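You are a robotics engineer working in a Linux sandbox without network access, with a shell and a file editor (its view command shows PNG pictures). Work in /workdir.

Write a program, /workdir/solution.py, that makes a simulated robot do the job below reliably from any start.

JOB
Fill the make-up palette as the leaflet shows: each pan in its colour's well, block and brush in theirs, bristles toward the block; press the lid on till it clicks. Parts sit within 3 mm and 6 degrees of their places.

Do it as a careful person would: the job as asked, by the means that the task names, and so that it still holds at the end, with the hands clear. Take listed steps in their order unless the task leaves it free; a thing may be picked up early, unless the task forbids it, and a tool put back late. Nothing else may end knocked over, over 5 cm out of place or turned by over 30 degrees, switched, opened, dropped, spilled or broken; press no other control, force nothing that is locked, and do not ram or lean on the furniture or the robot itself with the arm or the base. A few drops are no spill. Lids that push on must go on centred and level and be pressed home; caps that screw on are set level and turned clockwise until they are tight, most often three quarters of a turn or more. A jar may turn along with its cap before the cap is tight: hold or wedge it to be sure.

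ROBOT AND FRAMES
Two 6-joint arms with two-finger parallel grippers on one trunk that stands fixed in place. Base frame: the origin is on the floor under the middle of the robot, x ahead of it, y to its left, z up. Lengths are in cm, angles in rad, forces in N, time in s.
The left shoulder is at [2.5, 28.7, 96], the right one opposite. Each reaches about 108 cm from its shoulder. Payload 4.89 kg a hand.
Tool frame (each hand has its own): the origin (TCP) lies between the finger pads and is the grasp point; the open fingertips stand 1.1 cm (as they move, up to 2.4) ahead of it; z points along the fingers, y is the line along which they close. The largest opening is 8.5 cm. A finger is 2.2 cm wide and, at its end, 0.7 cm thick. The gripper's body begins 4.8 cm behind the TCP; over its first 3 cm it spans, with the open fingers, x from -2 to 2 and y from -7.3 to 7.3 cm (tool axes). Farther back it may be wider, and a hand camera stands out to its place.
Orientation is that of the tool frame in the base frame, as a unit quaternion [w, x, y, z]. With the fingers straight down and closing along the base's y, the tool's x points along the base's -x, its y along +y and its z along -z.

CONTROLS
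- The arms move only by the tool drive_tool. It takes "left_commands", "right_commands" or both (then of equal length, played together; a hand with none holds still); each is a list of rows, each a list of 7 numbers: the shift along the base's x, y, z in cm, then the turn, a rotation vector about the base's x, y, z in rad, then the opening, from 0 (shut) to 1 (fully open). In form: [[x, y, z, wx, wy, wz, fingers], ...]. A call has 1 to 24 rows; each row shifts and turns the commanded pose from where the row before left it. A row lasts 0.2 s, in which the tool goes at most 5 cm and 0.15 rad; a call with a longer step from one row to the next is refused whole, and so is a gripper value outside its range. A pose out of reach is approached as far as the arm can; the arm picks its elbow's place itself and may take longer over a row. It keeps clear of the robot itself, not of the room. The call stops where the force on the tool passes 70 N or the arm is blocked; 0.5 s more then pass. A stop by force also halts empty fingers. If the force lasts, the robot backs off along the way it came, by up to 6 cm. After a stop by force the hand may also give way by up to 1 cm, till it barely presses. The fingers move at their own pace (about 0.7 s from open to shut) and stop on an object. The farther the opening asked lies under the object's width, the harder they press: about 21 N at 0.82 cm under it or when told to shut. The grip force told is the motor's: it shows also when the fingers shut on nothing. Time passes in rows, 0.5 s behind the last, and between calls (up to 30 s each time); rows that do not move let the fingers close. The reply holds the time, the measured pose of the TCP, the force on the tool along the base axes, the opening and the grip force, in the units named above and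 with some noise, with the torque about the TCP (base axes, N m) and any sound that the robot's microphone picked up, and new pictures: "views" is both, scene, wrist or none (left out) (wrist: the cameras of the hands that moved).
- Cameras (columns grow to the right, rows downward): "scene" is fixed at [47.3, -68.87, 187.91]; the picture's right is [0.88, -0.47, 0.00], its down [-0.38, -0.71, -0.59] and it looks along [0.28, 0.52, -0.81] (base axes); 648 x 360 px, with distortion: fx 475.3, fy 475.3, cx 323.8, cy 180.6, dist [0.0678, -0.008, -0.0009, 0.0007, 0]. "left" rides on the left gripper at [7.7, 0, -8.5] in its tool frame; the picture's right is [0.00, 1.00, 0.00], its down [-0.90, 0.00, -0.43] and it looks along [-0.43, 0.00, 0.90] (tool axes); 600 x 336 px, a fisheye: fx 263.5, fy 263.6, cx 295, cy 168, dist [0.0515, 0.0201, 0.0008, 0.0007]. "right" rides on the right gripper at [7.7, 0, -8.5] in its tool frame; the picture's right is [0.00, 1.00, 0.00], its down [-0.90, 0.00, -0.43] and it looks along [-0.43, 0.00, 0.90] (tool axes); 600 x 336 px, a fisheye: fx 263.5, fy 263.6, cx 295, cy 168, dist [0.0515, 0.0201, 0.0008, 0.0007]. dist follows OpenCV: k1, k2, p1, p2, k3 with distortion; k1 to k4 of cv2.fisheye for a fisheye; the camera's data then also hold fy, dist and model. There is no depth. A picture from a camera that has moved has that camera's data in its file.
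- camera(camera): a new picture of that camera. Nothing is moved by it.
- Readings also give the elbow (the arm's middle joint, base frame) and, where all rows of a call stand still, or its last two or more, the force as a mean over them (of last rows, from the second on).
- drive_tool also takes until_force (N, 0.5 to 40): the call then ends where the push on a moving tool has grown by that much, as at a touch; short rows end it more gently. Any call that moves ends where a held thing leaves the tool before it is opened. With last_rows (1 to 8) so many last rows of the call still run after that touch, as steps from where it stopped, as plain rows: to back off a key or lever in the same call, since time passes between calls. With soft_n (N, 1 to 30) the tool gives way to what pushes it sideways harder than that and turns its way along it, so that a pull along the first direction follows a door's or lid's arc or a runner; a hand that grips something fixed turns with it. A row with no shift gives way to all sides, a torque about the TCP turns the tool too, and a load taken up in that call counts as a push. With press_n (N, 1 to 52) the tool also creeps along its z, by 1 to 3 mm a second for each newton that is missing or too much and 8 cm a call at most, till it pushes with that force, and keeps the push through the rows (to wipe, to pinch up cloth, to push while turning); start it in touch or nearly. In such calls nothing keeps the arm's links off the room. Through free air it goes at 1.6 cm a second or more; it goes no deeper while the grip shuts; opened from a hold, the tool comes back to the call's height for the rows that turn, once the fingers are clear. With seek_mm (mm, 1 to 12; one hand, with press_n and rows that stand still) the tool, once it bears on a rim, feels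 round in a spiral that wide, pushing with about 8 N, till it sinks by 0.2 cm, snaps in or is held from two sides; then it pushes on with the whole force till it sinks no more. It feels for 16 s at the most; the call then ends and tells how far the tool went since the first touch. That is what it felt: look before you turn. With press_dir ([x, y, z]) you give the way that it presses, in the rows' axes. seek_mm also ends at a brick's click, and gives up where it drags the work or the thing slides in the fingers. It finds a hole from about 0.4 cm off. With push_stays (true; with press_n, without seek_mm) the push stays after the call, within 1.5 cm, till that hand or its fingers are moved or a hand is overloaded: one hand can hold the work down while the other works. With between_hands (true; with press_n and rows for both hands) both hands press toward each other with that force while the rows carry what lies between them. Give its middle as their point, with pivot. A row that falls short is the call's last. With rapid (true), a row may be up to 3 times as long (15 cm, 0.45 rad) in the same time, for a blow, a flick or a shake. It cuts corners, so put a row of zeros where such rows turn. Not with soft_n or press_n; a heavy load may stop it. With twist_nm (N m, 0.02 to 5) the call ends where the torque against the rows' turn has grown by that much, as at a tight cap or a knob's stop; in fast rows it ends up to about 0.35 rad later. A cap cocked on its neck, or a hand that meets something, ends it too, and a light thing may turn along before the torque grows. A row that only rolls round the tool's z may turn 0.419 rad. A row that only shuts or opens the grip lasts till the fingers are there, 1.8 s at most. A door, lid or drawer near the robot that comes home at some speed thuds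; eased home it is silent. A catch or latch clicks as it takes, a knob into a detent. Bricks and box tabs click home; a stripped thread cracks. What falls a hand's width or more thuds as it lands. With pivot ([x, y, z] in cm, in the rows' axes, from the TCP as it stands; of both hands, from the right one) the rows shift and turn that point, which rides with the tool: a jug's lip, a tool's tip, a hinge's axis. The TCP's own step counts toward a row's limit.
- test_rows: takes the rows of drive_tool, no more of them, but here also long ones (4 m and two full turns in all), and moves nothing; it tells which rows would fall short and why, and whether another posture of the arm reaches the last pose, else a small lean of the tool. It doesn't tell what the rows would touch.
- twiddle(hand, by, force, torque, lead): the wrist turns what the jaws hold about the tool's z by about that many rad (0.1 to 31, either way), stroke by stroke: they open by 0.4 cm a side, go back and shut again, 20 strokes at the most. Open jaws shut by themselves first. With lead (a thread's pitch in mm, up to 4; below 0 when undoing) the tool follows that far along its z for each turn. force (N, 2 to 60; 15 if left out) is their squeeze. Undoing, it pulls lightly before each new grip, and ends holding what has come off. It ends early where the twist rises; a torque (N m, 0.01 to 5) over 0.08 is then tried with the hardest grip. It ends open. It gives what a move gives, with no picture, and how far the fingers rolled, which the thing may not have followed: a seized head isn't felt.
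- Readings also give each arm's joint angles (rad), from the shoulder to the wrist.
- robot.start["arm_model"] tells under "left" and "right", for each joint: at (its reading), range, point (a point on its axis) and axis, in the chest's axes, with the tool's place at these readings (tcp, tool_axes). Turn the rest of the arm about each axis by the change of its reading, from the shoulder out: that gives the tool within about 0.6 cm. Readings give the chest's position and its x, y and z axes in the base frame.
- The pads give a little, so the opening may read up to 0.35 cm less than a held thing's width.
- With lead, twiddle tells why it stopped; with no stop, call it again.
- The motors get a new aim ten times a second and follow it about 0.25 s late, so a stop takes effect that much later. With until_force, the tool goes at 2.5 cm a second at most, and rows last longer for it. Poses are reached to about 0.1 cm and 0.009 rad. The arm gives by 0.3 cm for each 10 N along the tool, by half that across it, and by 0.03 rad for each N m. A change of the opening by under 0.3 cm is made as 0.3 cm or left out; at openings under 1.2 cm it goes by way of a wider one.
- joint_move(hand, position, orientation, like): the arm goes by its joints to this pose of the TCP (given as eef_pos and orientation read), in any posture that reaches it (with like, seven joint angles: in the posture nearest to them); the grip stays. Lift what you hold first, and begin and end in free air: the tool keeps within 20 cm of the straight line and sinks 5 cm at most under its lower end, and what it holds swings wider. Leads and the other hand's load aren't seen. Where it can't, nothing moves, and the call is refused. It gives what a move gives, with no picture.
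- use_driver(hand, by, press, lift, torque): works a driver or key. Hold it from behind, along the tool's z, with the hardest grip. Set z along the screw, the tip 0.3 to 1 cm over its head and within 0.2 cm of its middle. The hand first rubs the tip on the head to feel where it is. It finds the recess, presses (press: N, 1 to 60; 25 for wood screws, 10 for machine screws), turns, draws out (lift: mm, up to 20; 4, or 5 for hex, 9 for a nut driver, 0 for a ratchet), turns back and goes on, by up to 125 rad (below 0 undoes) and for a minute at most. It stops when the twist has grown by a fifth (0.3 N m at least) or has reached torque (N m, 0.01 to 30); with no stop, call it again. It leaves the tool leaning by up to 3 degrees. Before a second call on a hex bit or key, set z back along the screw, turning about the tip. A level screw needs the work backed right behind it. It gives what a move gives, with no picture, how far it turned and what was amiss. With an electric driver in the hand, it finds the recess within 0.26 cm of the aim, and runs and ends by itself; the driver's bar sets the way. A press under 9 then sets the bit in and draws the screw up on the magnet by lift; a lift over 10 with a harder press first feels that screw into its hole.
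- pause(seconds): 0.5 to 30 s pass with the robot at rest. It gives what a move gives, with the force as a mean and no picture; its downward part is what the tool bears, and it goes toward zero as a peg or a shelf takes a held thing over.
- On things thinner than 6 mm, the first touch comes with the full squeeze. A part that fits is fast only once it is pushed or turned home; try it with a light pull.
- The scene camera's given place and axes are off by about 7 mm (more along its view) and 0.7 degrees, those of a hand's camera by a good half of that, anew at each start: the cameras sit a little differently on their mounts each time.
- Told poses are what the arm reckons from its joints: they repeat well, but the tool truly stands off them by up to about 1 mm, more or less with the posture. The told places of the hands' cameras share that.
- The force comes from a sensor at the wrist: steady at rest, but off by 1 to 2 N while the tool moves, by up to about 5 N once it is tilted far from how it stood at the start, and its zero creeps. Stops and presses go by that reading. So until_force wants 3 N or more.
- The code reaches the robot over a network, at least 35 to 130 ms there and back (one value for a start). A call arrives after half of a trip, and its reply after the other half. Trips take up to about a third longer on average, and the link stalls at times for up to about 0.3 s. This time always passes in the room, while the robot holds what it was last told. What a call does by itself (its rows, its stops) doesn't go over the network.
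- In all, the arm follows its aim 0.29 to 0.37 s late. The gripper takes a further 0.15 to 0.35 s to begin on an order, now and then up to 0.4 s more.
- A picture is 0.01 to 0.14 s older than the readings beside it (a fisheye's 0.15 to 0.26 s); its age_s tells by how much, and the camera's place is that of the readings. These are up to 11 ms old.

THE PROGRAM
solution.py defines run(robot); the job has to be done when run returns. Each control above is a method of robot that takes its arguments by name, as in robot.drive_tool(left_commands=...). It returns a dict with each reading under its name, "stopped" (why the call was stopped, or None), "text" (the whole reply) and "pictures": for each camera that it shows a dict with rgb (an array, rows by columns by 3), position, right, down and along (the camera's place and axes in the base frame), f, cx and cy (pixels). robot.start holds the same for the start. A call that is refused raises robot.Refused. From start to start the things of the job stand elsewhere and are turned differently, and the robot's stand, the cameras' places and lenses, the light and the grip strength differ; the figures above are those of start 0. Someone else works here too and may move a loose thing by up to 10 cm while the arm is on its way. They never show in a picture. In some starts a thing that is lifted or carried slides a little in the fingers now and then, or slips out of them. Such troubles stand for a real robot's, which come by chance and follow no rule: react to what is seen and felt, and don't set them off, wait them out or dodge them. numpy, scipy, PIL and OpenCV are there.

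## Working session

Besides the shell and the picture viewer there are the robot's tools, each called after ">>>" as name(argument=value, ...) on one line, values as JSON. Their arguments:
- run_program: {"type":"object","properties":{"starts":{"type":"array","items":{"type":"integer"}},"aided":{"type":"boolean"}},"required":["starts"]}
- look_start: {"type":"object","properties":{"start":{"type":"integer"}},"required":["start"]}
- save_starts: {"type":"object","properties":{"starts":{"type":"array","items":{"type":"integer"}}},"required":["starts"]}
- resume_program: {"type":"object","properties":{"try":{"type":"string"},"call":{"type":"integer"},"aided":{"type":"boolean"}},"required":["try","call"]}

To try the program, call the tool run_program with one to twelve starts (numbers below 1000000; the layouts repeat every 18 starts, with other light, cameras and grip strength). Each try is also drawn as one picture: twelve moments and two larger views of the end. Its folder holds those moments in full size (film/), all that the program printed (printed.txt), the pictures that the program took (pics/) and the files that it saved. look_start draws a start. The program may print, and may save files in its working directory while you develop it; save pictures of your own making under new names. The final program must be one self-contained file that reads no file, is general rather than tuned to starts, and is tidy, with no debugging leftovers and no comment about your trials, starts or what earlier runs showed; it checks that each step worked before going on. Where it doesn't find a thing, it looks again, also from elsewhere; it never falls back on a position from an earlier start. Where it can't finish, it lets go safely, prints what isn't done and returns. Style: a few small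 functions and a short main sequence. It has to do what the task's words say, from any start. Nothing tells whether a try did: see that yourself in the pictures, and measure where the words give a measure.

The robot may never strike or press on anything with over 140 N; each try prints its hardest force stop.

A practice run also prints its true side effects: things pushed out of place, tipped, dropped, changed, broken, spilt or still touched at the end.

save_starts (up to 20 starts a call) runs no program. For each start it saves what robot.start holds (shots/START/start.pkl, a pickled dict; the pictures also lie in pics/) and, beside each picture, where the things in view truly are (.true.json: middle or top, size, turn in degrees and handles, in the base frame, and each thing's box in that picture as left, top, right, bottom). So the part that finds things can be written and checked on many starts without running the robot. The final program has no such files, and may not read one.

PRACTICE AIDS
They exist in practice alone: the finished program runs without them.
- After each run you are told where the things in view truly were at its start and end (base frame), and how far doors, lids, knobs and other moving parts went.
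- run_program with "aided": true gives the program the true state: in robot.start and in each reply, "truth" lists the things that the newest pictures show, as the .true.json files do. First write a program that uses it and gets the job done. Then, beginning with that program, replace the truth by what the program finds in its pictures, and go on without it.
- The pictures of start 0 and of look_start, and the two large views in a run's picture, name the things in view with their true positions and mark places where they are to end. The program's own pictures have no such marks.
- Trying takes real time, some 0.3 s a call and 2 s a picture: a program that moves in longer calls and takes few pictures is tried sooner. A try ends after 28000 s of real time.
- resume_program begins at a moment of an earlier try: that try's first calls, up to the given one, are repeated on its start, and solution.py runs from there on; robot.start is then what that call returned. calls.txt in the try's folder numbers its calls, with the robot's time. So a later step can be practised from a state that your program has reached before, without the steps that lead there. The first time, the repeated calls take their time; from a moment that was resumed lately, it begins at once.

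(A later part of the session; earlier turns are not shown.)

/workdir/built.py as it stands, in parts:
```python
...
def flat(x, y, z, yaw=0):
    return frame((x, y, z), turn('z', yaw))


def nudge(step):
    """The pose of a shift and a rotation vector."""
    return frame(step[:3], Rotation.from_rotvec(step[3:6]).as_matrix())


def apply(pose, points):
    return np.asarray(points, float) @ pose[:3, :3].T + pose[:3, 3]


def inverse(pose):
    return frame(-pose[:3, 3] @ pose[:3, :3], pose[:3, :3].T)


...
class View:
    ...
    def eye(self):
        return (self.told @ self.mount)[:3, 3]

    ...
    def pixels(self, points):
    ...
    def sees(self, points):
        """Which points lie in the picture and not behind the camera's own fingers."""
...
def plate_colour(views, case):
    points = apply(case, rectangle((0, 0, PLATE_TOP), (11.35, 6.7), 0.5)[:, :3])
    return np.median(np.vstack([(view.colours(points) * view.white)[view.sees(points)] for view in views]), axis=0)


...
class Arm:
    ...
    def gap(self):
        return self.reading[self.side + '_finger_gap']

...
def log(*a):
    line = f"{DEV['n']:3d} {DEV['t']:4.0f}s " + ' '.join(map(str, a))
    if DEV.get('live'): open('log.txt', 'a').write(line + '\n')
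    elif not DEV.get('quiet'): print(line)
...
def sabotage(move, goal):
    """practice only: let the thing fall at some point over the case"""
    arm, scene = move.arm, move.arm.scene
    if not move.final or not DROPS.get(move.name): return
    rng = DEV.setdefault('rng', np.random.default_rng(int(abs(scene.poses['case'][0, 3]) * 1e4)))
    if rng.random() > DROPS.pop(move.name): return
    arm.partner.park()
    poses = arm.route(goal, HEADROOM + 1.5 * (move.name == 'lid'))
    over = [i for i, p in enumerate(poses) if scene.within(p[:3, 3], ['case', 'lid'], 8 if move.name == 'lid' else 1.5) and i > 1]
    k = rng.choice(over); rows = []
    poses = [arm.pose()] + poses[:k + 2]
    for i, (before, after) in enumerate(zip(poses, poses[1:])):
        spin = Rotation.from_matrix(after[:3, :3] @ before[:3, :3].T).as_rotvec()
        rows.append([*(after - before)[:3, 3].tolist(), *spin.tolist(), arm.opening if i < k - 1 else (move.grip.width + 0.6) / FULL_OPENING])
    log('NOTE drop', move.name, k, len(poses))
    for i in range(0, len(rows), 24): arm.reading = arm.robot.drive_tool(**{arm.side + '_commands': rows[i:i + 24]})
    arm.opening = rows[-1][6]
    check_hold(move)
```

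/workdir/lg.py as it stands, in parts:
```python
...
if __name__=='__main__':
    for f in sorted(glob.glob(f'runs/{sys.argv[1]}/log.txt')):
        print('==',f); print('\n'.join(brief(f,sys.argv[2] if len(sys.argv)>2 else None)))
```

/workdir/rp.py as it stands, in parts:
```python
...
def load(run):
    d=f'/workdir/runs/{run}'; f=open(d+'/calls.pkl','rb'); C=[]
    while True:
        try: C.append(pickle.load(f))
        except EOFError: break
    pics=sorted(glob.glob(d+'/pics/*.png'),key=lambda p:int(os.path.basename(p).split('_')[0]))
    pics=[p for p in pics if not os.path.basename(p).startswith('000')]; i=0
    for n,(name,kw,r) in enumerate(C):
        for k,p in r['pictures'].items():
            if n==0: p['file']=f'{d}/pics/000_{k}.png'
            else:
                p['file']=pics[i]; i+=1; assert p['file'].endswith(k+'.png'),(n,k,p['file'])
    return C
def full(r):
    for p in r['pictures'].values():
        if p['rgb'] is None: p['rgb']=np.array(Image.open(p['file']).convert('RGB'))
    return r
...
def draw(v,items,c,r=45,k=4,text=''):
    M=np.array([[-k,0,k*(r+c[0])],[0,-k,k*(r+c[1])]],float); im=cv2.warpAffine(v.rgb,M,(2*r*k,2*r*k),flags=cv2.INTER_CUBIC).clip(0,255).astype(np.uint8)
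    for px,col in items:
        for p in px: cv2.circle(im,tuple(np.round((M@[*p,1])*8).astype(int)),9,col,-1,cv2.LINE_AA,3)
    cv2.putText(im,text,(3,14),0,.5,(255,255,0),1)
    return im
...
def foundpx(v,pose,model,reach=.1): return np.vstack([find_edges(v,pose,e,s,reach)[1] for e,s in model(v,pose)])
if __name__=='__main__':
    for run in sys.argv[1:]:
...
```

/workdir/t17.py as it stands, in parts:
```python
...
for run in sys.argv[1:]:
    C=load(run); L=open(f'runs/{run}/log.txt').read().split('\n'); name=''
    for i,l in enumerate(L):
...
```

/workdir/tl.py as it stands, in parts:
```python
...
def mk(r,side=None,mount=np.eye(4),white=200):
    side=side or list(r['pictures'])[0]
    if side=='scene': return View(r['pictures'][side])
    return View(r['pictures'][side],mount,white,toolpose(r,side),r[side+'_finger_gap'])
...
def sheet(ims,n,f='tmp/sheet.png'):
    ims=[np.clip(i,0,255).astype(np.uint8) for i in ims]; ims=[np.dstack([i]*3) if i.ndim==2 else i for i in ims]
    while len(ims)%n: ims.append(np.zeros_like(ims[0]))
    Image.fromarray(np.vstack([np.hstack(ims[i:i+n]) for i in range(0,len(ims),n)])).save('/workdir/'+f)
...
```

>>> run_program(starts=[19,22,26,27,28,29,30,31,32,33,34,35], aided=true)

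```text
start 19: the program ran to its end; ended at 1359 s after 377 calls; force stops 0; side effects: none; picture: runs/016_start19/film.png
truly, at the start (base frame, cm): palette case middle [86.7, 0.9, 75.0], turned -89.0 degrees; white pan middle [75.3, -25.8, 75.0], turned -77.0 degrees; beige pan middle [80.5, 39.3, 74.6], turned -44.0 degrees; brown pan middle [84.2, -33.0, 74.6], turned 25.0 degrees; black pan middle [86.9, 29.8, 75.0], turned -103.0 degrees; yellow pan middle [77.1, 28.8, 75.0], turned 93.0 degrees; orange pan middle [82.5, -26.1, 75.0], turned 159.0 degrees; red pan middle [87.8, 21.0, 75.0], turned 12.0 degrees; pink pan middle [81.1, -19.2, 75.0], turned -100.0 degrees; green pan middle [101.6, -23.3, 74.6], turned 88.0 degrees; teal pan middle [81.1, 23.2, 75.0], turned -89.0 degrees; blue pan middle [75.3, 23.2, 75.0], turned -78.0 degrees; purple pan middle [75.3, -19.2, 75.0], turned -91.0 degrees; blending block middle [91.8, 26.5, 75.1], turned -84.0 degrees; lip brush middle [91.8, -22.3, 75.0], turned -6.0 degrees; palette lid middle [68.5, 3.1, 75.9], turned -95.0 degrees
truly, at the end (base frame, cm): palette case middle [87.4, 1.1, 75.0], turned -90.0 degrees; white pan middle [91.8, 10.5, 75.4], turned 0.0 degrees; beige pan middle [91.8, 6.1, 75.4], turned -90.0 degrees; brown pan middle [91.8, 1.7, 75.4], turned 90.0 degrees; black pan middle [91.7, -2.7, 75.4], turned -90.0 degrees; yellow pan middle [87.5, 10.5, 75.4], turned 90.0 degrees; orange pan middle [87.4, 6.1, 75.4], turned 180.0 degrees; red pan middle [87.4, 1.7, 75.4], turned 89.0 degrees; pink pan middle [87.4, -2.7, 75.4], turned -91.0 degrees; green pan middle [83.1, 10.5, 75.4], turned 90.0 degrees; teal pan middle [81.8, 22.4, 75.0], turned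 81.0 degrees; blue pan middle [83.0, 1.7, 75.4], turned -90.0 degrees; purple pan middle [83.0, -2.7, 75.4], turned 0.0 degrees; blending block middle [93.5, 13.6, 76.0], turned 121.0 degrees; lip brush middle [85.3, -5.4, 75.7], turned -18.0 degrees; palette lid middle [68.5, 3.1, 75.9], turned -95.0 degrees
Once more: the purple slipped out.
Once more: the teal slipped out.
Once more: the teal is not to be seen.
Once more: the teal is not to be seen.
Once more: the teal is not to be seen.
Once more: the green slipped out.
Once more: the brush slipped out.
Once more: the brush is not to be seen.
Once more: the brush is not to be seen.
Once more: the brush is not to be seen.
Once more: the block slipped out.
Once more: the block is not where it was.
Once more: the block is not where it was.
Once more: the block is not where it was.
Not in place: teal, brush, block, lid

start 22: the program ran to its end; ended at 1436 s after 401 calls; force stops 0; side effects: none; picture: runs/016_start22/film.png
truly, at the start (base frame, cm): palette case middle [87.6, 22.3, 75.0], turned -88.0 degrees; white pan middle [86.8, -10.7, 75.0], turned 13.0 degrees; beige pan middle [81.1, 49.8, 75.0], turned -90.0 degrees; brown pan middle [77.4, -11.6, 75.6], turned 176.0 degrees; black pan middle [84.4, 56.8, 74.6], turned -49.0 degrees; yellow pan middle [73.8, 50.9, 75.0], turned 49.0 degrees; orange pan middle [88.7, -0.2, 75.0], turned -113.0 degrees; red pan middle [89.8, 41.1, 75.0], turned -88.0 degrees; pink pan middle [80.2, -4.9, 75.0], turned -10.0 degrees; green pan middle [101.9, -4.3, 74.6], turned -73.0 degrees; teal pan middle [81.1, 43.2, 75.0], turned -89.0 degrees; blue pan middle [75.0, 41.0, 75.0], turned -81.0 degrees; purple pan middle [80.2, -10.6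, 75.0], turned -2.0 degrees; blending block middle [92.7, 47.4, 75.1], turned -175.0 degrees; lip brush middle [83.3, 5.8, 75.0], turned 84.0 degrees; palette lid middle [67.8, 24.6, 75.9], turned -90.0 degrees
truly, at the end (base frame, cm): palette case middle [87.7, 22.8, 75.0], turned -88.0 degrees; white pan middle [91.7, 32.3, 75.4], turned 2.0 degrees; beige pan middle [91.8, 27.9, 75.4], turned -88.0 degrees; brown pan middle [92.0, 23.5, 75.4], turned -178.0 degrees; black pan middle [92.2, 19.1, 75.4], turned 2.0 degrees; yellow pan middle [87.3, 32.1, 75.4], turned -88.0 degrees; orange pan middle [87.5, 27.7, 75.4], turned -88.0 degrees; red pan middle [87.7, 23.3, 75.4], turned -178.0 degrees; pink pan middle [87.8, 19.0, 75.4], turned 2.0 degrees; green pan middle [82.9, 32.0, 75.4], turned 2.0 degrees; teal pan middle [82.2, 36.9, 75.4], turned -89.0 degrees; blue pan middle [83.3, 23.2, 75.4], turned -178.0 degrees; purple pan middle [83.5, 18.8, 75.4], turned 3.0 degrees; blending block middle [92.8, 35.1, 76.0], turned 166.0 degrees; lip brush middle [77.4, 10.0, 74.5], turned 46.0 degrees; palette lid middle [67.8, 24.6, 75.9], turned -90.0 degrees
Once more: the brown is not where it was.
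Once more: the purple slipped out.
Once more: the teal slipped out.
Once more: the teal is not to be seen.
Once more: the teal is not where it was.
Once more: the teal is not to be seen.
Once more: the green is not to be seen.
Once more: the green slipped out.
Once more: the brush slipped out.
Once more: the fingers did not get round the brush.
Once more: the brush is not where it was.
Once more: the fingers did not get round the brush.
Once more: the block slipped out.
Once more: the block is not where it was.
Not in place: teal, brush, block, lid

start 26: the program ran to its end; ended at 1455 s after 407 calls; force stops 0; side effects: none; picture: runs/016_start26/film.png
truly, at the start (base frame, cm): palette case middle [93.4, 14.2, 75.0], turned -90.0 degrees; white pan middle [82.6, -23.9, 74.6], turned 49.0 degrees; beige pan middle [79.2, 48.8, 74.6], turned 93.0 degrees; brown pan middle [79.7, -13.6, 75.0], turned -108.0 degrees; black pan middle [90.4, 46.9, 74.6], turned 76.0 degrees; yellow pan middle [87.0, 40.7, 75.0], turned -98.0 degrees; orange pan middle [89.3, -24.4, 74.6], turned 124.0 degrees; red pan middle [97.1, 31.1, 75.0], turned -14.0 degrees; pink pan middle [86.1, -9.2, 75.0], turned -100.0 degrees; green pan middle [91.9, -9.2, 75.0], turned -79.0 degrees; teal pan middle [92.7, 42.4, 75.0], turned 93.0 degrees; blue pan middle [80.3, 33.2, 75.0], turned -78.0 degrees; purple pan middle [80.3, -9.2, 75.0], turned -91.0 degrees; blending block middle [104.5, 38.2, 74.8], turned -167.0 degrees; lip brush middle [96.8, -12.3, 75.0], turned -6.0 degrees; palette lid middle [74.3, 11.5, 75.9], turned -83.0 degrees
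truly, at the end (base frame, cm): palette case middle [93.8, 14.8, 75.0], turned -90.0 degrees; white pan middle [98.2, 24.2, 75.4], turned 90.0 degrees; beige pan middle [98.2, 19.8, 75.4], turned 90.0 degrees; brown pan middle [98.2, 15.4, 75.4], turned 0.0 degrees; black pan middle [98.2, 11.0, 75.4], turned 0.0 degrees; yellow pan middle [93.8, 24.2, 75.4], turned -90.0 degrees; orange pan middle [93.8, 19.8, 75.4], turned -180.0 degrees; red pan middle [93.8, 15.4, 75.4], turned -90.0 degrees; pink pan middle [93.8, 11.0, 75.4], turned -90.0 degrees; green pan middle [89.4, 24.2, 75.4], turned -90.0 degrees; teal pan middle [89.5, 19.8, 75.4], turned 0.0 degrees; blue pan middle [89.5, 15.4, 75.4], turned -90.0 degrees; purple pan middle [89.5, 11.0, 75.4], turned -90.0 degrees; blending block middle [104.7, 38.1, 74.8], turned -165.0 degrees; lip brush middle [89.6, -3.9, 74.6], turned 85.0 degrees; palette lid middle [74.3, 11.5, 75.9], turned -83.0 degrees
Once more: the black slipped out.
Once more: the green slipped out.
Once more: the brush slipped out.
Once more: the brush is not where it was.
Once more: the fingers did not get round the brush.
Once more: the brush is not where it was.
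Once more: the case is not where it was.
Once more: the case is not where it was.
Once more: the case is not where it was.
Once more: the case is not where it was.
Once more: the brush is not where it was.
Once more: the brush is not where it was.
Once more: the fingers did not get round the brush.
Once more: the brush is not where it was.
Not in place: brush, block, lid

start 27: the program ran to its end; ended at 1049 s after 330 calls; force stops 0; side effects: none; picture: runs/016_start27/film.png
truly, at the start (base frame, cm): palette case middle [92.5, 6.0, 75.0], turned -93.0 degrees; white pan middle [90.1, -27.6, 74.6], turned -68.0 degrees; beige pan middle [86.1, 34.8, 75.0], turned -90.0 degrees; brown pan middle [84.6, -29.8, 74.6], turned 28.0 degrees; black pan middle [91.9, 34.8, 75.0], turned -103.0 degrees; yellow pan middle [86.1, 42.1, 74.6], turned -49.0 degrees; orange pan middle [90.5, -19.8, 75.0], turned -109.0 degrees; red pan middle [91.9, 28.2, 75.0], turned -81.0 degrees; pink pan middle [86.1, -14.2, 75.0], turned -100.0 degrees; green pan middle [91.9, -14.2, 75.0], turned -79.0 degrees; teal pan middle [86.4, 26.3, 75.0], turned -167.0 degrees; blue pan middle [79.6, 25.8, 75.0], turned -95.0 degrees; purple pan middle [80.3, -14.2, 75.0], turned -91.0 degrees; blending block middle [96.8, 31.5, 75.1], turned -84.0 degrees; lip brush middle [96.8, -17.3, 75.0], turned -6.0 degrees; palette lid middle [74.2, 5.4, 75.9], turned 93.0 degrees
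truly, at the end (base frame, cm): palette case middle [92.9, 5.9, 75.0], turned -93.0 degrees; white pan middle [97.8, 15.0, 75.4], turned 87.0 degrees; beige pan middle [97.5, 10.6, 75.4], turned -93.0 degrees; brown pan middle [97.3, 6.2, 75.4], turned 87.0 degrees; black pan middle [97.1, 1.9, 75.4], turned -93.0 degrees; yellow pan middle [93.4, 15.2, 75.4], turned -93.0 degrees; orange pan middle [93.2, 10.8, 75.4], turned -93.0 degrees; red pan middle [92.9, 6.5, 75.4], turned -93.0 degrees; pink pan middle [92.7, 2.1, 75.4], turned -93.0 degrees; green pan middle [89.0, 15.4, 75.4], turned -93.0 degrees; teal pan middle [88.8, 11.1, 75.4], turned -93.0 degrees; blue pan middle [88.6, 6.7, 75.4], turned -3.0 degrees; purple pan middle [88.3, 2.3, 75.4], turned -93.0 degrees; blending block middle [95.6, 22.2, 75.6], turned 106.0 degrees; lip brush middle [90.2, -2.6, 75.8], turned 87.0 degrees; palette lid middle [74.2, 5.4, 75.9], turned 93.0 degrees
Once more: the yellow is not where it was.
Once more: the brush slipped out.
Once more: the block slipped out.
Once more: the block is not where it was.
Once more: the block is not where it was.
Once more: the block is not where it was.
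Once more: the block is not where it was.
Once more: the block is not where it was.
Once more: the block is not where it was.
Once more: the block is not where it was.
Not in place: block, lid

start 28: the program ran to its end; ended at 845 s after 298 calls; force stops 0; side effects: none; picture: runs/016_start28/film.png
truly, at the start (base frame, cm): palette case middle [88.4, 17.8, 75.0], turned -94.0 degrees; white pan middle [74.8, -12.3, 75.0], turned -73.0 degrees; beige pan middle [77.6, 46.2, 75.0], turned 149.0 degrees; brown pan middle [78.4, -20.5, 74.6], turned 14.0 degrees; black pan middle [87.1, 52.2, 74.6], turned -45.0 degrees; yellow pan middle [81.5, 53.5, 74.6], turned -118.0 degrees; orange pan middle [84.4, -18.2, 74.6], turned 104.0 degrees; red pan middle [86.9, 38.2, 75.0], turned -81.0 degrees; pink pan middle [80.2, -5.3, 75.0], turned -96.0 degrees; green pan middle [92.1, -8.2, 75.0], turned -114.0 degrees; teal pan middle [79.2, 40.2, 75.0], turned -27.0 degrees; blue pan middle [73.7, 40.8, 75.0], turned 166.0 degrees; purple pan middle [74.4, -5.7, 75.0], turned -87.0 degrees; blending block middle [91.8, 41.5, 75.1], turned -84.0 degrees; lip brush middle [93.9, 2.2, 74.6], turned 80.0 degrees; palette lid middle [69.2, 15.7, 75.9], turned -94.0 degrees
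truly, at the end (base frame, cm): palette case middle [88.4, 18.2, 75.0], turned -95.0 degrees; white pan middle [93.5, 27.2, 75.4], turned -5.0 degrees; beige pan middle [93.2, 22.8, 75.4], turned 85.0 degrees; brown pan middle [92.8, 18.5, 75.4], turned 85.0 degrees; black pan middle [92.4, 14.1, 75.4], turned -95.0 degrees; yellow pan middle [89.2, 27.6, 75.4], turned 175.0 degrees; orange pan middle [88.8, 23.2, 75.4], turned 175.0 degrees; red pan middle [88.5, 18.8, 75.4], turned -95.0 degrees; pink pan middle [88.1, 14.5, 75.4], turned -94.0 degrees; green pan middle [84.8, 28.0, 75.4], turned -5.0 degrees; teal pan middle [84.4, 23.6, 75.4], turned -5.0 degrees; blue pan middle [84.1, 19.2, 75.4], turned 175.0 degrees; purple pan middle [83.7, 14.8, 75.4], turned -95.0 degrees; blending block middle [91.5, 9.4, 75.5], turned -95.0 degrees; lip brush middle [85.4, 9.9, 75.8], turned 86.0 degrees; palette lid middle [88.4, 18.2, 76.7], turned -95.0 degrees
Once more: the green slipped out.
Once more: the brush slipped out.
Once more: the block slipped out.
Once more: the lid slipped out.
The palette is filled and shut.

start 29: the program ran to its end; ended at 1474 s after 400 calls; force stops 0; side effects: none; picture: runs/016_start29/film.png
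truly, at the start (base frame, cm): palette case middle [88.2, 24.6, 75.0], turned -89.0 degrees; white pan middle [78.0, -8.2, 75.0], turned -149.0 degrees; beige pan middle [79.1, 58.5, 74.6], turned 41.0 degrees; brown pan middle [74.6, -15.5, 74.6], turned -76.0 degrees; black pan middle [85.7, 50.0, 75.0], turned -102.0 degrees; yellow pan middle [74.1, 49.9, 75.0], turned -86.0 degrees; orange pan middle [86.5, -13.8, 74.6], turned 168.0 degrees; red pan middle [85.8, 43.4, 75.0], turned -81.0 degrees; pink pan middle [81.1, 0.8, 75.0], turned -100.0 degrees; green pan middle [91.6, -2.1, 75.0], turned 6.0 degrees; teal pan middle [79.7, 44.3, 75.0], turned -6.0 degrees; blue pan middle [72.4, 45.2, 75.0], turned -74.0 degrees; purple pan middle [75.3, 0.8, 75.0], turned -91.0 degrees; blending block middle [101.8, 48.1, 74.8], turned 77.0 degrees; lip brush middle [96.3, -0.5, 74.6], turned -2.0 degrees; palette lid middle [70.5, 19.8, 75.9], turned -91.0 degrees
truly, at the end (base frame, cm): palette case middle [88.3, 25.0, 75.0], turned -90.0 degrees; white pan middle [92.6, 34.4, 75.4], turned -89.0 degrees; beige pan middle [92.7, 30.0, 75.4], turned 0.0 degrees; brown pan middle [92.7, 25.6, 75.4], turned 0.0 degrees; black pan middle [92.7, 21.2, 75.4], turned -90.0 degrees; yellow pan middle [88.3, 34.4, 75.4], turned -179.0 degrees; orange pan middle [88.3, 30.0, 75.4], turned -179.0 degrees; red pan middle [88.4, 25.6, 75.4], turned -90.0 degrees; pink pan middle [88.4, 21.2, 75.4], turned -90.0 degrees; green pan middle [85.7, 26.5, 76.7], turned 0.0 degrees; teal pan middle [83.9, 29.9, 75.4], turned 0.0 degrees; blue pan middle [83.9, 25.6, 75.4], turned -90.0 degrees; purple pan middle [84.0, 21.1, 75.4], turned -90.0 degrees; blending block middle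 [95.8, 23.6, 76.1], turned 32.0 degrees; lip brush middle [82.9, 11.8, 75.4], turned -90.0 degrees; palette lid middle [70.5, 19.8, 75.9], turned -91.0 degrees
Once more: the teal slipped out.
Once more: the green slipped out.
Once more: the green is not to be seen.
Once more: the green is not to be seen.
Once more: the green is not to be seen.
Once more: the brush is not to be seen.
Once more: the brush is not where it was.
Once more: the brush slipped out.
Once more: the brush is not to be seen.
Once more: the block slipped out.
Once more: the block is not where it was.
Once more: the block is not where it was.
Once more: no way to take the block.
Once more: the block is not where it was.
Not in place: green, brush, block, lid

start 30: the program ran to its end; ended at 1304 s after 405 calls; force stops 0; side effects: none; picture: runs/016_start30/film.png
truly, at the start (base frame, cm): palette case middle [86.8, 13.7, 75.0], turned -92.0 degrees; white pan middle [75.3, -15.8, 75.0], turned -77.0 degrees; beige pan middle [81.0, 37.8, 75.0], turned -100.0 degrees; brown pan middle [85.8, -25.2, 74.6], turned -70.0 degrees; black pan middle [85.6, 41.4, 75.0], turned -168.0 degrees; yellow pan middle [81.1, 49.9, 74.6], turned 109.0 degrees; orange pan middle [82.1, -17.2, 75.0], turned 97.0 degrees; red pan middle [86.9, 33.2, 75.0], turned -81.0 degrees; pink pan middle [81.1, -9.2, 75.0], turned -100.0 degrees; green pan middle [88.6, -13.3, 75.0], turned 106.0 degrees; teal pan middle [81.1, 33.2, 75.0], turned -89.0 degrees; blue pan middle [74.2, 31.9, 75.0], turned 5.0 degrees; purple pan middle [75.3, -9.2, 75.0], turned -91.0 degrees; blending block middle [91.8, 36.5, 75.1], turned -84.0 degrees; lip brush middle [96.6, -8.3, 74.6], turned 5.0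 degrees; palette lid middle [68.8, 14.0, 75.9], turned -89.0 degrees
truly, at the end (base frame, cm): palette case middle [86.9, 13.6, 75.0], turned -91.0 degrees; white pan middle [91.4, 22.9, 75.4], turned -91.0 degrees; beige pan middle [91.3, 18.5, 75.4], turned 179.0 degrees; brown pan middle [91.2, 14.1, 75.4], turned -1.0 degrees; black pan middle [91.2, 9.7, 75.4], turned -91.0 degrees; yellow pan middle [87.0, 23.0, 75.4], turned 89.0 degrees; orange pan middle [87.0, 18.6, 75.4], turned 179.0 degrees; red pan middle [86.9, 14.2, 75.4], turned -91.0 degrees; pink pan middle [86.8, 9.8, 75.4], turned -91.0 degrees; green pan middle [82.6, 23.0, 75.4], turned 179.0 degrees; teal pan middle [82.6, 18.6, 75.4], turned -91.0 degrees; blue pan middle [82.5, 14.2, 75.4], turned -1.0 degrees; purple pan middle [82.5, 9.9, 75.4], turned -91.0 degrees; blending block middle [90.6, 4.9, 75.5], turned 179.0 degrees; lip brush middle [84.4, 5.0, 75.8], turned 90.0 degrees; palette lid middle [86.9, 13.6, 76.7], turned -91.0 degrees
Once more: the black does not sit in its place.
Once more: the orange is not where it was.
Once more: the green slipped out.
Once more: the brush is not where it was.
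Once more: the brush slipped out.
Once more: the block is not where it was.
Once more: the block is not where it was.
Once more: the block slipped out.
Once more: the lid slipped out.
Once more: not in place: brush.
The palette is filled and shut.

start 31: the program ran to its end; ended at 1340 s after 353 calls; force stops 0; side effects: none; picture: runs/016_start31/film.png
truly, at the start (base frame, cm): palette case middle [90.0, 6.8, 75.0], turned -90.0 degrees; white pan middle [80.7, -29.6, 74.6], turned -120.0 degrees; beige pan middle [73.7, 41.3, 74.6], turned -12.0 degrees; brown pan middle [81.1, -20.8, 75.0], turned -76.0 degrees; black pan middle [86.9, 34.8, 75.0], turned -103.0 degrees; yellow pan middle [82.0, 42.2, 74.6], turned 139.0 degrees; orange pan middle [75.0, -23.2, 75.0], turned -107.0 degrees; red pan middle [86.1, 25.6, 75.0], turned 158.0 degrees; pink pan middle [81.1, -14.2, 75.0], turned -100.0 degrees; green pan middle [86.9, -14.2, 75.0], turned -79.0 degrees; teal pan middle [78.2, 27.1, 75.0], turned 149.0 degrees; blue pan middle [73.5, 28.5, 75.0], turned -80.0 degrees; purple pan middle [75.3, -14.2, 75.0], turned -91.0 degrees; blending block middle [91.8, 31.5, 75.1], turned -84.0 degrees; lip brush middle [91.8, -17.3, 75.0], turned -6.0 degrees; palette lid middle [68.7, 5.4, 75.9], turned -85.0 degrees
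truly, at the end (base frame, cm): palette case middle [90.1, 7.0, 75.0], turned -90.0 degrees; white pan middle [94.5, 16.4, 75.4], turned -90.0 degrees; beige pan middle [94.5, 12.0, 75.4], turned -91.0 degrees; brown pan middle [94.5, 7.6, 75.4], turned 0.0 degrees; black pan middle [94.4, 3.2, 75.4], turned 179.0 degrees; yellow pan middle [90.1, 16.4, 75.4], turned 90.0 degrees; orange pan middle [90.1, 12.0, 75.4], turned 0.0 degrees; red pan middle [90.1, 7.6, 75.4], turned -90.0 degrees; pink pan middle [90.0, 3.2, 75.4], turned -90.0 degrees; green pan middle [84.9, 15.6, 75.9], turned -29.0 degrees; teal pan middle [85.7, 12.0, 75.4], turned 89.0 degrees; blue pan middle [85.7, 7.6, 75.4], turned -90.0 degrees; purple pan middle [85.7, 3.2, 75.4], turned 0.0 degrees; blending block middle [92.8, 14.1, 76.8], turned -88.0 degrees; lip brush middle [88.7, -7.8, 74.5], turned 138.0 degrees; palette lid middle [68.7, 5.4, 75.9], turned -85.0 degrees
Once more: the purple slipped out.
Once more: the green slipped out.
Once more: the green is not to be seen.
Once more: the green is not to be seen.
Once more: the green is not to be seen.
Once more: the brush slipped out.
Once more: the fingers did not get round the brush.
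Once more: the fingers did not get round the brush.
Once more: the fingers did not get round the brush.
Once more: the block slipped out.
Once more: the block is not where it was.
Once more: the block is not where it was.
Once more: the white is not where it was.
Once more: the white is not where it was.
Not in place: white, green, brush, block, lid

start 32: the program ran to its end; ended at 1848 s after 568 calls; force stops 0; side effects: none; picture: runs/016_start32/film.png
truly, at the start (base frame, cm): palette case middle [92.5, 11.3, 75.0], turned -90.0 degrees; white pan middle [90.0, -22.4, 74.6], turned -161.0 degrees; beige pan middle [86.1, 39.8, 75.0], turned -90.0 degrees; brown pan middle [81.5, -15.0, 75.0], turned -123.0 degrees; black pan middle [91.9, 39.8, 75.0], turned -103.0 degrees; yellow pan middle [86.5, 49.1, 74.6], turned 158.0 degrees; orange pan middle [91.9, -15.8, 75.0], turned -94.0 degrees; red pan middle [91.7, 31.1, 75.0], turned 111.0 degrees; pink pan middle [86.1, -9.2, 75.0], turned -100.0 degrees; green pan middle [91.9, -9.2, 75.0], turned -79.0 degrees; teal pan middle [85.9, 30.5, 75.0], turned -4.0 degrees; blue pan middle [79.1, 35.5, 75.0], turned -138.0 degrees; purple pan middle [80.3, -9.2, 75.0], turned -91.0 degrees; blending block middle [96.8, 36.5, 75.1], turned -84.0 degrees; lip brush middle [96.8, -12.3, 75.0], turned -6.0 degrees; palette lid middle [72.8, 12.6, 75.9], turned -94.0 degrees
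truly, at the end (base frame, cm): palette case middle [93.0, 10.3, 75.0], turned -87.0 degrees; white pan middle [96.8, 20.0, 75.4], turned -177.0 degrees; beige pan middle [97.0, 15.6, 75.4], turned -87.0 degrees; brown pan middle [97.3, 11.2, 75.4], turned -87.0 degrees; black pan middle [97.5, 6.8, 75.4], turned -87.0 degrees; yellow pan middle [92.5, 19.8, 75.4], turned -177.0 degrees; orange pan middle [92.7, 15.4, 75.4], turned 3.0 degrees; red pan middle [92.9, 10.9, 75.4], turned -177.0 degrees; pink pan middle [93.1, 6.6, 75.4], turned -87.0 degrees; green pan middle [88.1, 19.5, 75.4], turned -87.0 degrees; teal pan middle [88.3, 15.1, 75.4], turned -87.0 degrees; blue pan middle [88.6, 10.7, 75.4], turned 3.0 degrees; purple pan middle [88.8, 6.3, 75.4], turned -87.0 degrees; blending block middle [97.0, 35.9, 75.1], turned -85.0 degrees; lip brush middle [68.7, -9.9, 74.5], turned 150.0 degrees; palette lid middle [71.1, 10.1, 75.9], turned -95.0 degrees
Once more: the teal slipped out.
Once more: the green slipped out.
Once more: the brush slipped out.
Once more: the brush is not where it was.
Once more: the case is not where it was.
Once more: the case is not where it was.
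Once more: the case is not where it was.
Once more: the brush is not where it was.
Once more: the case is not where it was.
Once more: the brush is not where it was.
Once more: the brush does not go in.
Once more: the brush does not go in.
Once more: the brush does not go in.
Once more: the brush does not go in.
Not in place: brush, block, lid

start 33: the program ran to its end; ended at 1319 s after 383 calls; force stops 0; side effects: none; picture: runs/016_start33/film.png
truly, at the start (base frame, cm): palette case middle [87.9, 20.7, 75.0], turned -87.0 degrees; white pan middle [75.9, -3.6, 75.0], turned 172.0 degrees; beige pan middle [77.4, 48.1, 75.0], turned -36.0 degrees; brown pan middle [80.3, -14.8, 74.6], turned 93.0 degrees; black pan middle [86.9, 49.8, 75.0], turned -103.0 degrees; yellow pan middle [71.8, 56.8, 74.6], turned -24.0 degrees; orange pan middle [86.1, -12.5, 74.6], turned 77.0 degrees; red pan middle [90.0, 44.2, 75.0], turned -30.0 degrees; pink pan middle [81.1, 0.8, 75.0], turned -100.0 degrees; green pan middle [99.6, -3.5, 74.6], turned -49.0 degrees; teal pan middle [84.7, 56.1, 74.6], turned -179.0 degrees; blue pan middle [75.3, 43.2, 75.0], turned -78.0 degrees; purple pan middle [75.3, 0.8, 75.0], turned -91.0 degrees; blending block middle [102.7, 47.8, 74.8], turned 178.0 degrees; lip brush middle [87.0, -1.5, 75.0], turned 157.0 degrees; palette lid middle [68.4, 23.1, 75.9], turned -86.0 degrees
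truly, at the end (base frame, cm): palette case middle [87.9, 21.2, 75.0], turned -87.0 degrees; white pan middle [91.7, 30.8, 75.4], turned -86.0 degrees; beige pan middle [92.0, 26.4, 75.4], turned -86.0 degrees; brown pan middle [92.3, 22.1, 75.4], turned 94.0 degrees; black pan middle [92.5, 17.7, 75.4], turned -86.0 degrees; yellow pan middle [87.4, 30.6, 75.4], turned -86.0 degrees; orange pan middle [87.6, 26.2, 75.4], turned -87.0 degrees; red pan middle [88.5, 35.9, 74.6], turned 21.0 degrees; pink pan middle [88.1, 17.4, 75.4], turned -86.0 degrees; green pan middle [83.0, 30.3, 75.4], turned 3.0 degrees; teal pan middle [83.3, 25.9, 75.4], turned 93.0 degrees; blue pan middle [83.5, 21.5, 75.4], turned -87.0 degrees; purple pan middle [83.8, 17.2, 75.4], turned -86.0 degrees; blending block middle [92.3, 12.9, 75.5], turned -177.0 degrees; lip brush middle [86.2, 12.5, 75.8], turned -86.0 degrees; palette lid middle [68.4, 23.1, 75.9], turned -86.0 degrees
Once more: the red slipped out.
Once more: the red is not to be seen.
Once more: the block is not where it was.
Once more: the red is not to be seen.
Once more: the red is not to be seen.
Once more: the block is not where it was.
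Once more: the fingers did not get round the block.
Once more: the green slipped out.
Once more: the brush slipped out.
Once more: the red is not to be seen.
Once more: the red is not to be seen.
Once more: the red is not to be seen.
Once more: the red is not to be seen.
Not in place: red, lid

start 34: the program ran to its end; ended at 1261 s after 363 calls; force stops 0; side effects: none; picture: runs/016_start34/film.png
truly, at the start (base frame, cm): palette case middle [89.5, 18.2, 75.0], turned -84.0 degrees; white pan middle [80.1, -9.1, 75.0], turned -59.0 degrees; beige pan middle [81.1, 44.8, 75.0], turned -90.0 degrees; brown pan middle [74.4, -18.0, 74.6], turned 87.0 degrees; black pan middle [86.9, 44.8, 75.0], turned -103.0 degrees; yellow pan middle [76.9, 54.3, 74.6], turned 39.0 degrees; orange pan middle [74.6, -12.3, 75.0], turned 47.0 degrees; red pan middle [86.0, 35.6, 75.0], turned -160.0 degrees; pink pan middle [81.1, -4.2, 75.0], turned -100.0 degrees; green pan middle [86.9, -4.2, 75.0], turned -79.0 degrees; teal pan middle [80.5, 35.8, 75.0], turned -70.0 degrees; blue pan middle [74.8, 36.6, 75.0], turned -145.0 degrees; purple pan middle [75.3, -4.2, 75.0], turned -91.0 degrees; blending block middle [91.8, 41.5, 75.1], turned -84.0 degrees; lip brush middle [91.8, -7.3, 75.0], turned -6.0 degrees; palette lid middle [70.4, 17.3, 75.9], turned -91.0 degrees
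truly, at the end (base frame, cm): palette case middle [89.4, 18.5, 75.0], turned -83.0 degrees; white pan middle [92.6, 28.4, 75.4], turned 7.0 degrees; beige pan middle [93.1, 24.0, 75.4], turned -83.0 degrees; brown pan middle [93.7, 19.6, 75.4], turned -173.0 degrees; black pan middle [94.2, 15.3, 75.4], turned -83.0 degrees; yellow pan middle [88.2, 27.8, 75.4], turned 7.0 degrees; orange pan middle [88.8, 23.4, 75.4], turned 97.0 degrees; red pan middle [89.3, 19.1, 75.4], turned -83.0 degrees; pink pan middle [89.9, 14.7, 75.4], turned -82.0 degrees; green pan middle [87.9, 3.7, 75.4], turned -92.0 degrees; teal pan middle [84.4, 22.8, 75.4], turned 7.0 degrees; blue pan middle [85.0, 18.5, 75.4], turned -172.0 degrees; purple pan middle [85.6, 14.1, 75.4], turned -83.0 degrees; blending block middle [94.3, 10.4, 75.5], turned -83.0 degrees; lip brush middle [88.4, 9.7, 75.8], turned 97.0 degrees; palette lid middle [70.4, 17.3, 75.9], turned -91.0 degrees
Once more: the purple slipped out.
Once more: the blue is not where it was.
Once more: the green slipped out.
Once more: the green is not to be seen.
Once more: the green is not to be seen.
Once more: the green is not to be seen.
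Once more: the brush slipped out.
Once more: the fingers did not get round the brush.
Once more: the fingers did not get round the brush.
Once more: the green is not to be seen.
Once more: the green is not to be seen.
Once more: the green is not to be seen.
Once more: the green is not to be seen.
Not in place: green, lid

start 35: the program ran to its end; ended at 1287 s after 349 calls; force stops 0; side effects: none; picture: runs/016_start35/film.png
truly, at the start (base frame, cm): palette case middle [92.8, 10.2, 75.0], turned -86.0 degrees; white pan middle [80.3, -15.8, 75.0], turned -77.0 degrees; beige pan middle [85.1, 39.7, 75.0], turned -92.0 degrees; brown pan middle [87.3, -14.3, 75.0], turned 95.0 degrees; black pan middle [90.9, 39.5, 75.0], turned -105.0 degrees; yellow pan middle [79.3, 40.0, 75.0], turned -89.0 degrees; orange pan middle [85.9, -25.5, 74.6], turned 52.0 degrees; red pan middle [90.6, 32.9, 75.0], turned -84.0 degrees; pink pan middle [86.1, -9.2, 75.0], turned -100.0 degrees; green pan middle [92.8, -12.5, 75.0], turned 112.0 degrees; teal pan middle [85.9, 32.8, 75.0], turned 100.0 degrees; blue pan middle [79.0, 33.4, 75.0], turned -81.0 degrees; purple pan middle [80.3, -9.2, 75.0], turned -91.0 degrees; blending block middle [96.5, 31.9, 75.1], turned 85.0 degrees; lip brush middle [96.8, -12.3, 75.0], turned -6.0 degrees; palette lid middle [73.5, 11.6, 75.9], turned -90.0 degrees
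truly, at the end (base frame, cm): palette case middle [93.0, 10.3, 75.0], turned -87.0 degrees; white pan middle [96.9, 19.9, 75.4], turned 3.0 degrees; beige pan middle [97.1, 15.5, 75.4], turned -87.0 degrees; brown pan middle [97.3, 11.1, 75.4], turned 93.0 degrees; black pan middle [97.6, 6.7, 75.4], turned -87.0 degrees; yellow pan middle [92.5, 19.6, 75.4], turned -87.0 degrees; orange pan middle [92.8, 15.2, 75.4], turned 93.0 degrees; red pan middle [93.0, 10.8, 75.4], turned -87.0 degrees; pink pan middle [93.2, 6.5, 75.4], turned -87.0 degrees; green pan middle [88.1, 19.4, 75.4], turned 93.0 degrees; teal pan middle [88.4, 15.0, 75.4], turned 93.0 degrees; blue pan middle [88.6, 10.6, 75.4], turned -87.0 degrees; purple pan middle [88.9, 6.2, 75.4], turned -87.0 degrees; blending block middle [96.7, 23.2, 75.7], turned -86.0 degrees; lip brush middle [93.4, -3.0, 74.6], turned -86.0 degrees; palette lid middle [70.5, 12.1, 75.9], turned -90.0 degrees
Once more: the brush slipped out.
Once more: the brush is not where it was.
Once more: the brush is not to be seen.
Once more: the brush is not to be seen.
Once more: the block slipped out.
Once more: the block is not where it was.
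Once more: the block is not where it was.
Once more: the block is not where it was.
Once more: the block is not where it was.
Once more: the block is not where it was.
Once more: the block is not where it was.
Once more: the block is not where it was.
Once more: the brush is not to be seen.
Once more: the brush is not where it was.
Not in place: brush, block, lid
```

```bash
cd /workdir; cat > t33.py <<'E'
from rp import *
def short(n): return n.replace(' pan','').replace('palette ','').replace('blending ','').replace('lip ','')
for d in sorted(glob.glob('runs/'+sys.argv[1])):
    run=os.path.basename(d); C=load(run); L=open(d+'/log.txt').read().splitlines(); out=[]
    for i,l in enumerate(L):
        m=re.match(r'\s*(\d+).*TROUBLE the (\w+) slipped|\s*(\d+).*TROUBLE.*held thing left',l)
        if not m: continue
        n=int(m[1] or m[3]); j=max(k for k in range(i) if ' MOVE ' in L[k]); name=L[j].split()[3]; real=not any('NOTE drop' in x for x in L[j:i])
        T={}
        for _,_,q in C[n:n+12]:
            for t in q.get('truth') or []: T[short(t['name'])]=t
        c=T['case']; t=T.get(name); loc=apply(inverse(flat(*c['centre'][:2],74,c['yaw'])),t['centre']).round(1)
        nxt=[x for x in L[i+1:] if ' MOVE ' in x or 'TROUBLE' in x][:4]
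        res='ok' if not any('TROUBLE' in x for x in nxt[:2]) else 'X:'+[x for x in nxt if 'TROUBLE' in x][0].split('TROUBLE')[1][-14:]
        out.append(f"{'REAL ' if real else ''}{n} {name}{loc} t{t['tilt']} {res}")
    print(run[-2:],'; '.join(out))
E
python3 t33.py '016*'
```

```text
19 121 purple[ 4.9 -5.9  1.9] t0 ok; 170 teal[-21.4  -5.6   1. ] t180 X:not to be seen; 232 green[-7.9 -3.5  1.9] t0 ok; 271 brush[ 6.5 -2.1  1.7] t90 X:not to be seen; 335 block[-12.5   6.1   2. ] t151 X:t where it was
22 130 purple[ 2.6 -5.1  1.9] t0 ok; 174 teal[-14.4  -5.    1.4] t90 X:not to be seen; 257 green[-4.1 -8.7  1.2] t31 ok; 312 brush[ 12.1 -10.5   0.5] t90 X:ound the brush; 389 block[-12.1   5.5   2. ] t39 X:t where it was
26 REAL 28 black[3.8 4.4 1.4] t0 ok; 164 green[-8.3 -4.3  1.9] t0 ok; 202 brush[18.1 -4.2  0.6] t180 X:t where it was
27 192 brush[ 7.  -2.3  1.8] t180 ok; 228 block[-16.4   1.8   1.6] t158 X:t where it was
28 142 green[-10.2  -4.5   1.8] t17 ok; 190 brush[14.7 -7.5  0.6] t180 ok; 217 block[-2.1  3.2  2.8] t0 ok; 275 lid[  3.1 -15.3   1.9] t0 ok
29 127 teal[-6.8 -2.7  1.9] t0 ok; 166 green[-1.6 -2.7  2.6] t29 ok; 305 brush[13.2 -5.4  1.4] t88 X:not to be seen; 340 block[1.4 7.5 2.1] t37 X:t where it was
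30 172 green[ 3.1 -2.3  2.7] t0 ok; 230 brush[14.  -7.1  0.6] t180 ok; 295 block[-18.1  -3.5   1.1] t0 ok; 329 lid[ 0.1 -9.7  3.1] t9 X:n place: brush
31 104 purple[ 13.9 -10.5   0.6] t0 ok; 160 green[-8.6 -5.2  1.9] t180 X:not to be seen; 223 brush[14.8 -1.4  0.5] t90 X:ound the brush; 300 block[-7.1  2.7  2.8] t0 X:t where it was
32 145 teal[-10.   -5.7   1.9] t0 ok; 182 green[ 4.1 -2.4  2.7] t0 ok; 238 brush[ 8.6 -2.5  2.3] t131 X:t where it was
33 76 red[-15.    1.8   0.6] t180 X:not to be seen; 255 green[-12.2  -9.2   0.6] t0 ok; 294 brush[12.3 -9.2  0.6] t0 ok
34 109 purple[  9.4 -10.7   0.6] t0 ok; 171 green[14.3 -3.3  1.4] t90 X:not to be seen; 233 brush[11.5 -2.1  1.8] t180 X:ound the brush
35 153 brush[13.3 -0.3  0.6] t0 X:t where it was; 218 block[-12.7   4.4   1.7] t147 X:t where it was
```

```bash
cd /workdir; cat > sv.py <<'E'
from rp import *
def short(n): return n.replace(' pan','').replace('palette ','').replace('blending ','').replace('lip ','')
def setup(run):
    """mounts, white and height of a run, from its log"""
    L=open(f'runs/{run}/log.txt').read().splitlines(); C=load(run); M={}; W={}
    for l in L:
        if ' mount ' in l:
            n=int(l.split()[0]); side=l.split()[3]; x=[float(v) for v in re.findall(r'-?\d+\.\d*',l.split(side)[1])]
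            M[side]=nudge(np.r_[x[:3],np.radians(x[3:6])]); case=flat(*x[6:10])
            W[side]=plate_colour([mk(full(C[k][2]),side,M[side]) for k in range(n-2,n+1) if C[k][2]['pictures']],case); h=x[8]
    return L,C,M,W,h
def survey_after(S,n):
    """the views and the truth of the first survey after call n"""
    L,C,M,W,h=S; end=next(int(l.split()[0]) for l in L if 'keep leaflet' in l and int(l.split()[0])>n)
    start=max([n]+[int(l.split()[0]) for l in L if 'TROUBLE' in l and int(l.split()[0])<end])
    V=[];T={}
    for k in range(end+1):
        r=C[k][2]
        for t in r.get('truth') or []: T[short(t['name'])]=t
        if k>start and r['pictures'] and abs(r[list(r['pictures'])[0]+'_finger_gap']-8.5)<.2:
            side=list(r['pictures'])[0]; V.append(mk(full(r),side,M[side],W[side]))
    return V,T
def crops(V,c,r=24,k=3,n=4):
    vs=sorted([v for v in V if v.sees(np.array([c]))[0]],key=lambda v:np.linalg.norm(v.eye()-c))[:n]
    return [draw(v,[],v.pixels(np.array(c)),r,k) for v in vs]+[np.zeros((2*r*k,2*r*k,3))]*(n-len(vs))
if __name__=='__main__':
    ims=[]
    for s,n,name in ((19,170,'teal'),(31,160,'green'),(33,76,'red'),(22,174,'teal'),(34,171,'green'),(29,166,'green'),(19,335,'block'),(22,389,'block'),(27,228,'block'),(31,300,'block'),(19,271,'brush'),(29,305,'brush'),(35,153,'brush'),(26,202,'brush')):
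        V,T=survey_after(setup(f'016_start{s}'),n); ims+=crops(V,T[name]['centre'],*((24,3) if name!='brush' else (36,2)))
    sheet(ims,8)
E
python3 sv.py
```

```text
(no output)
```

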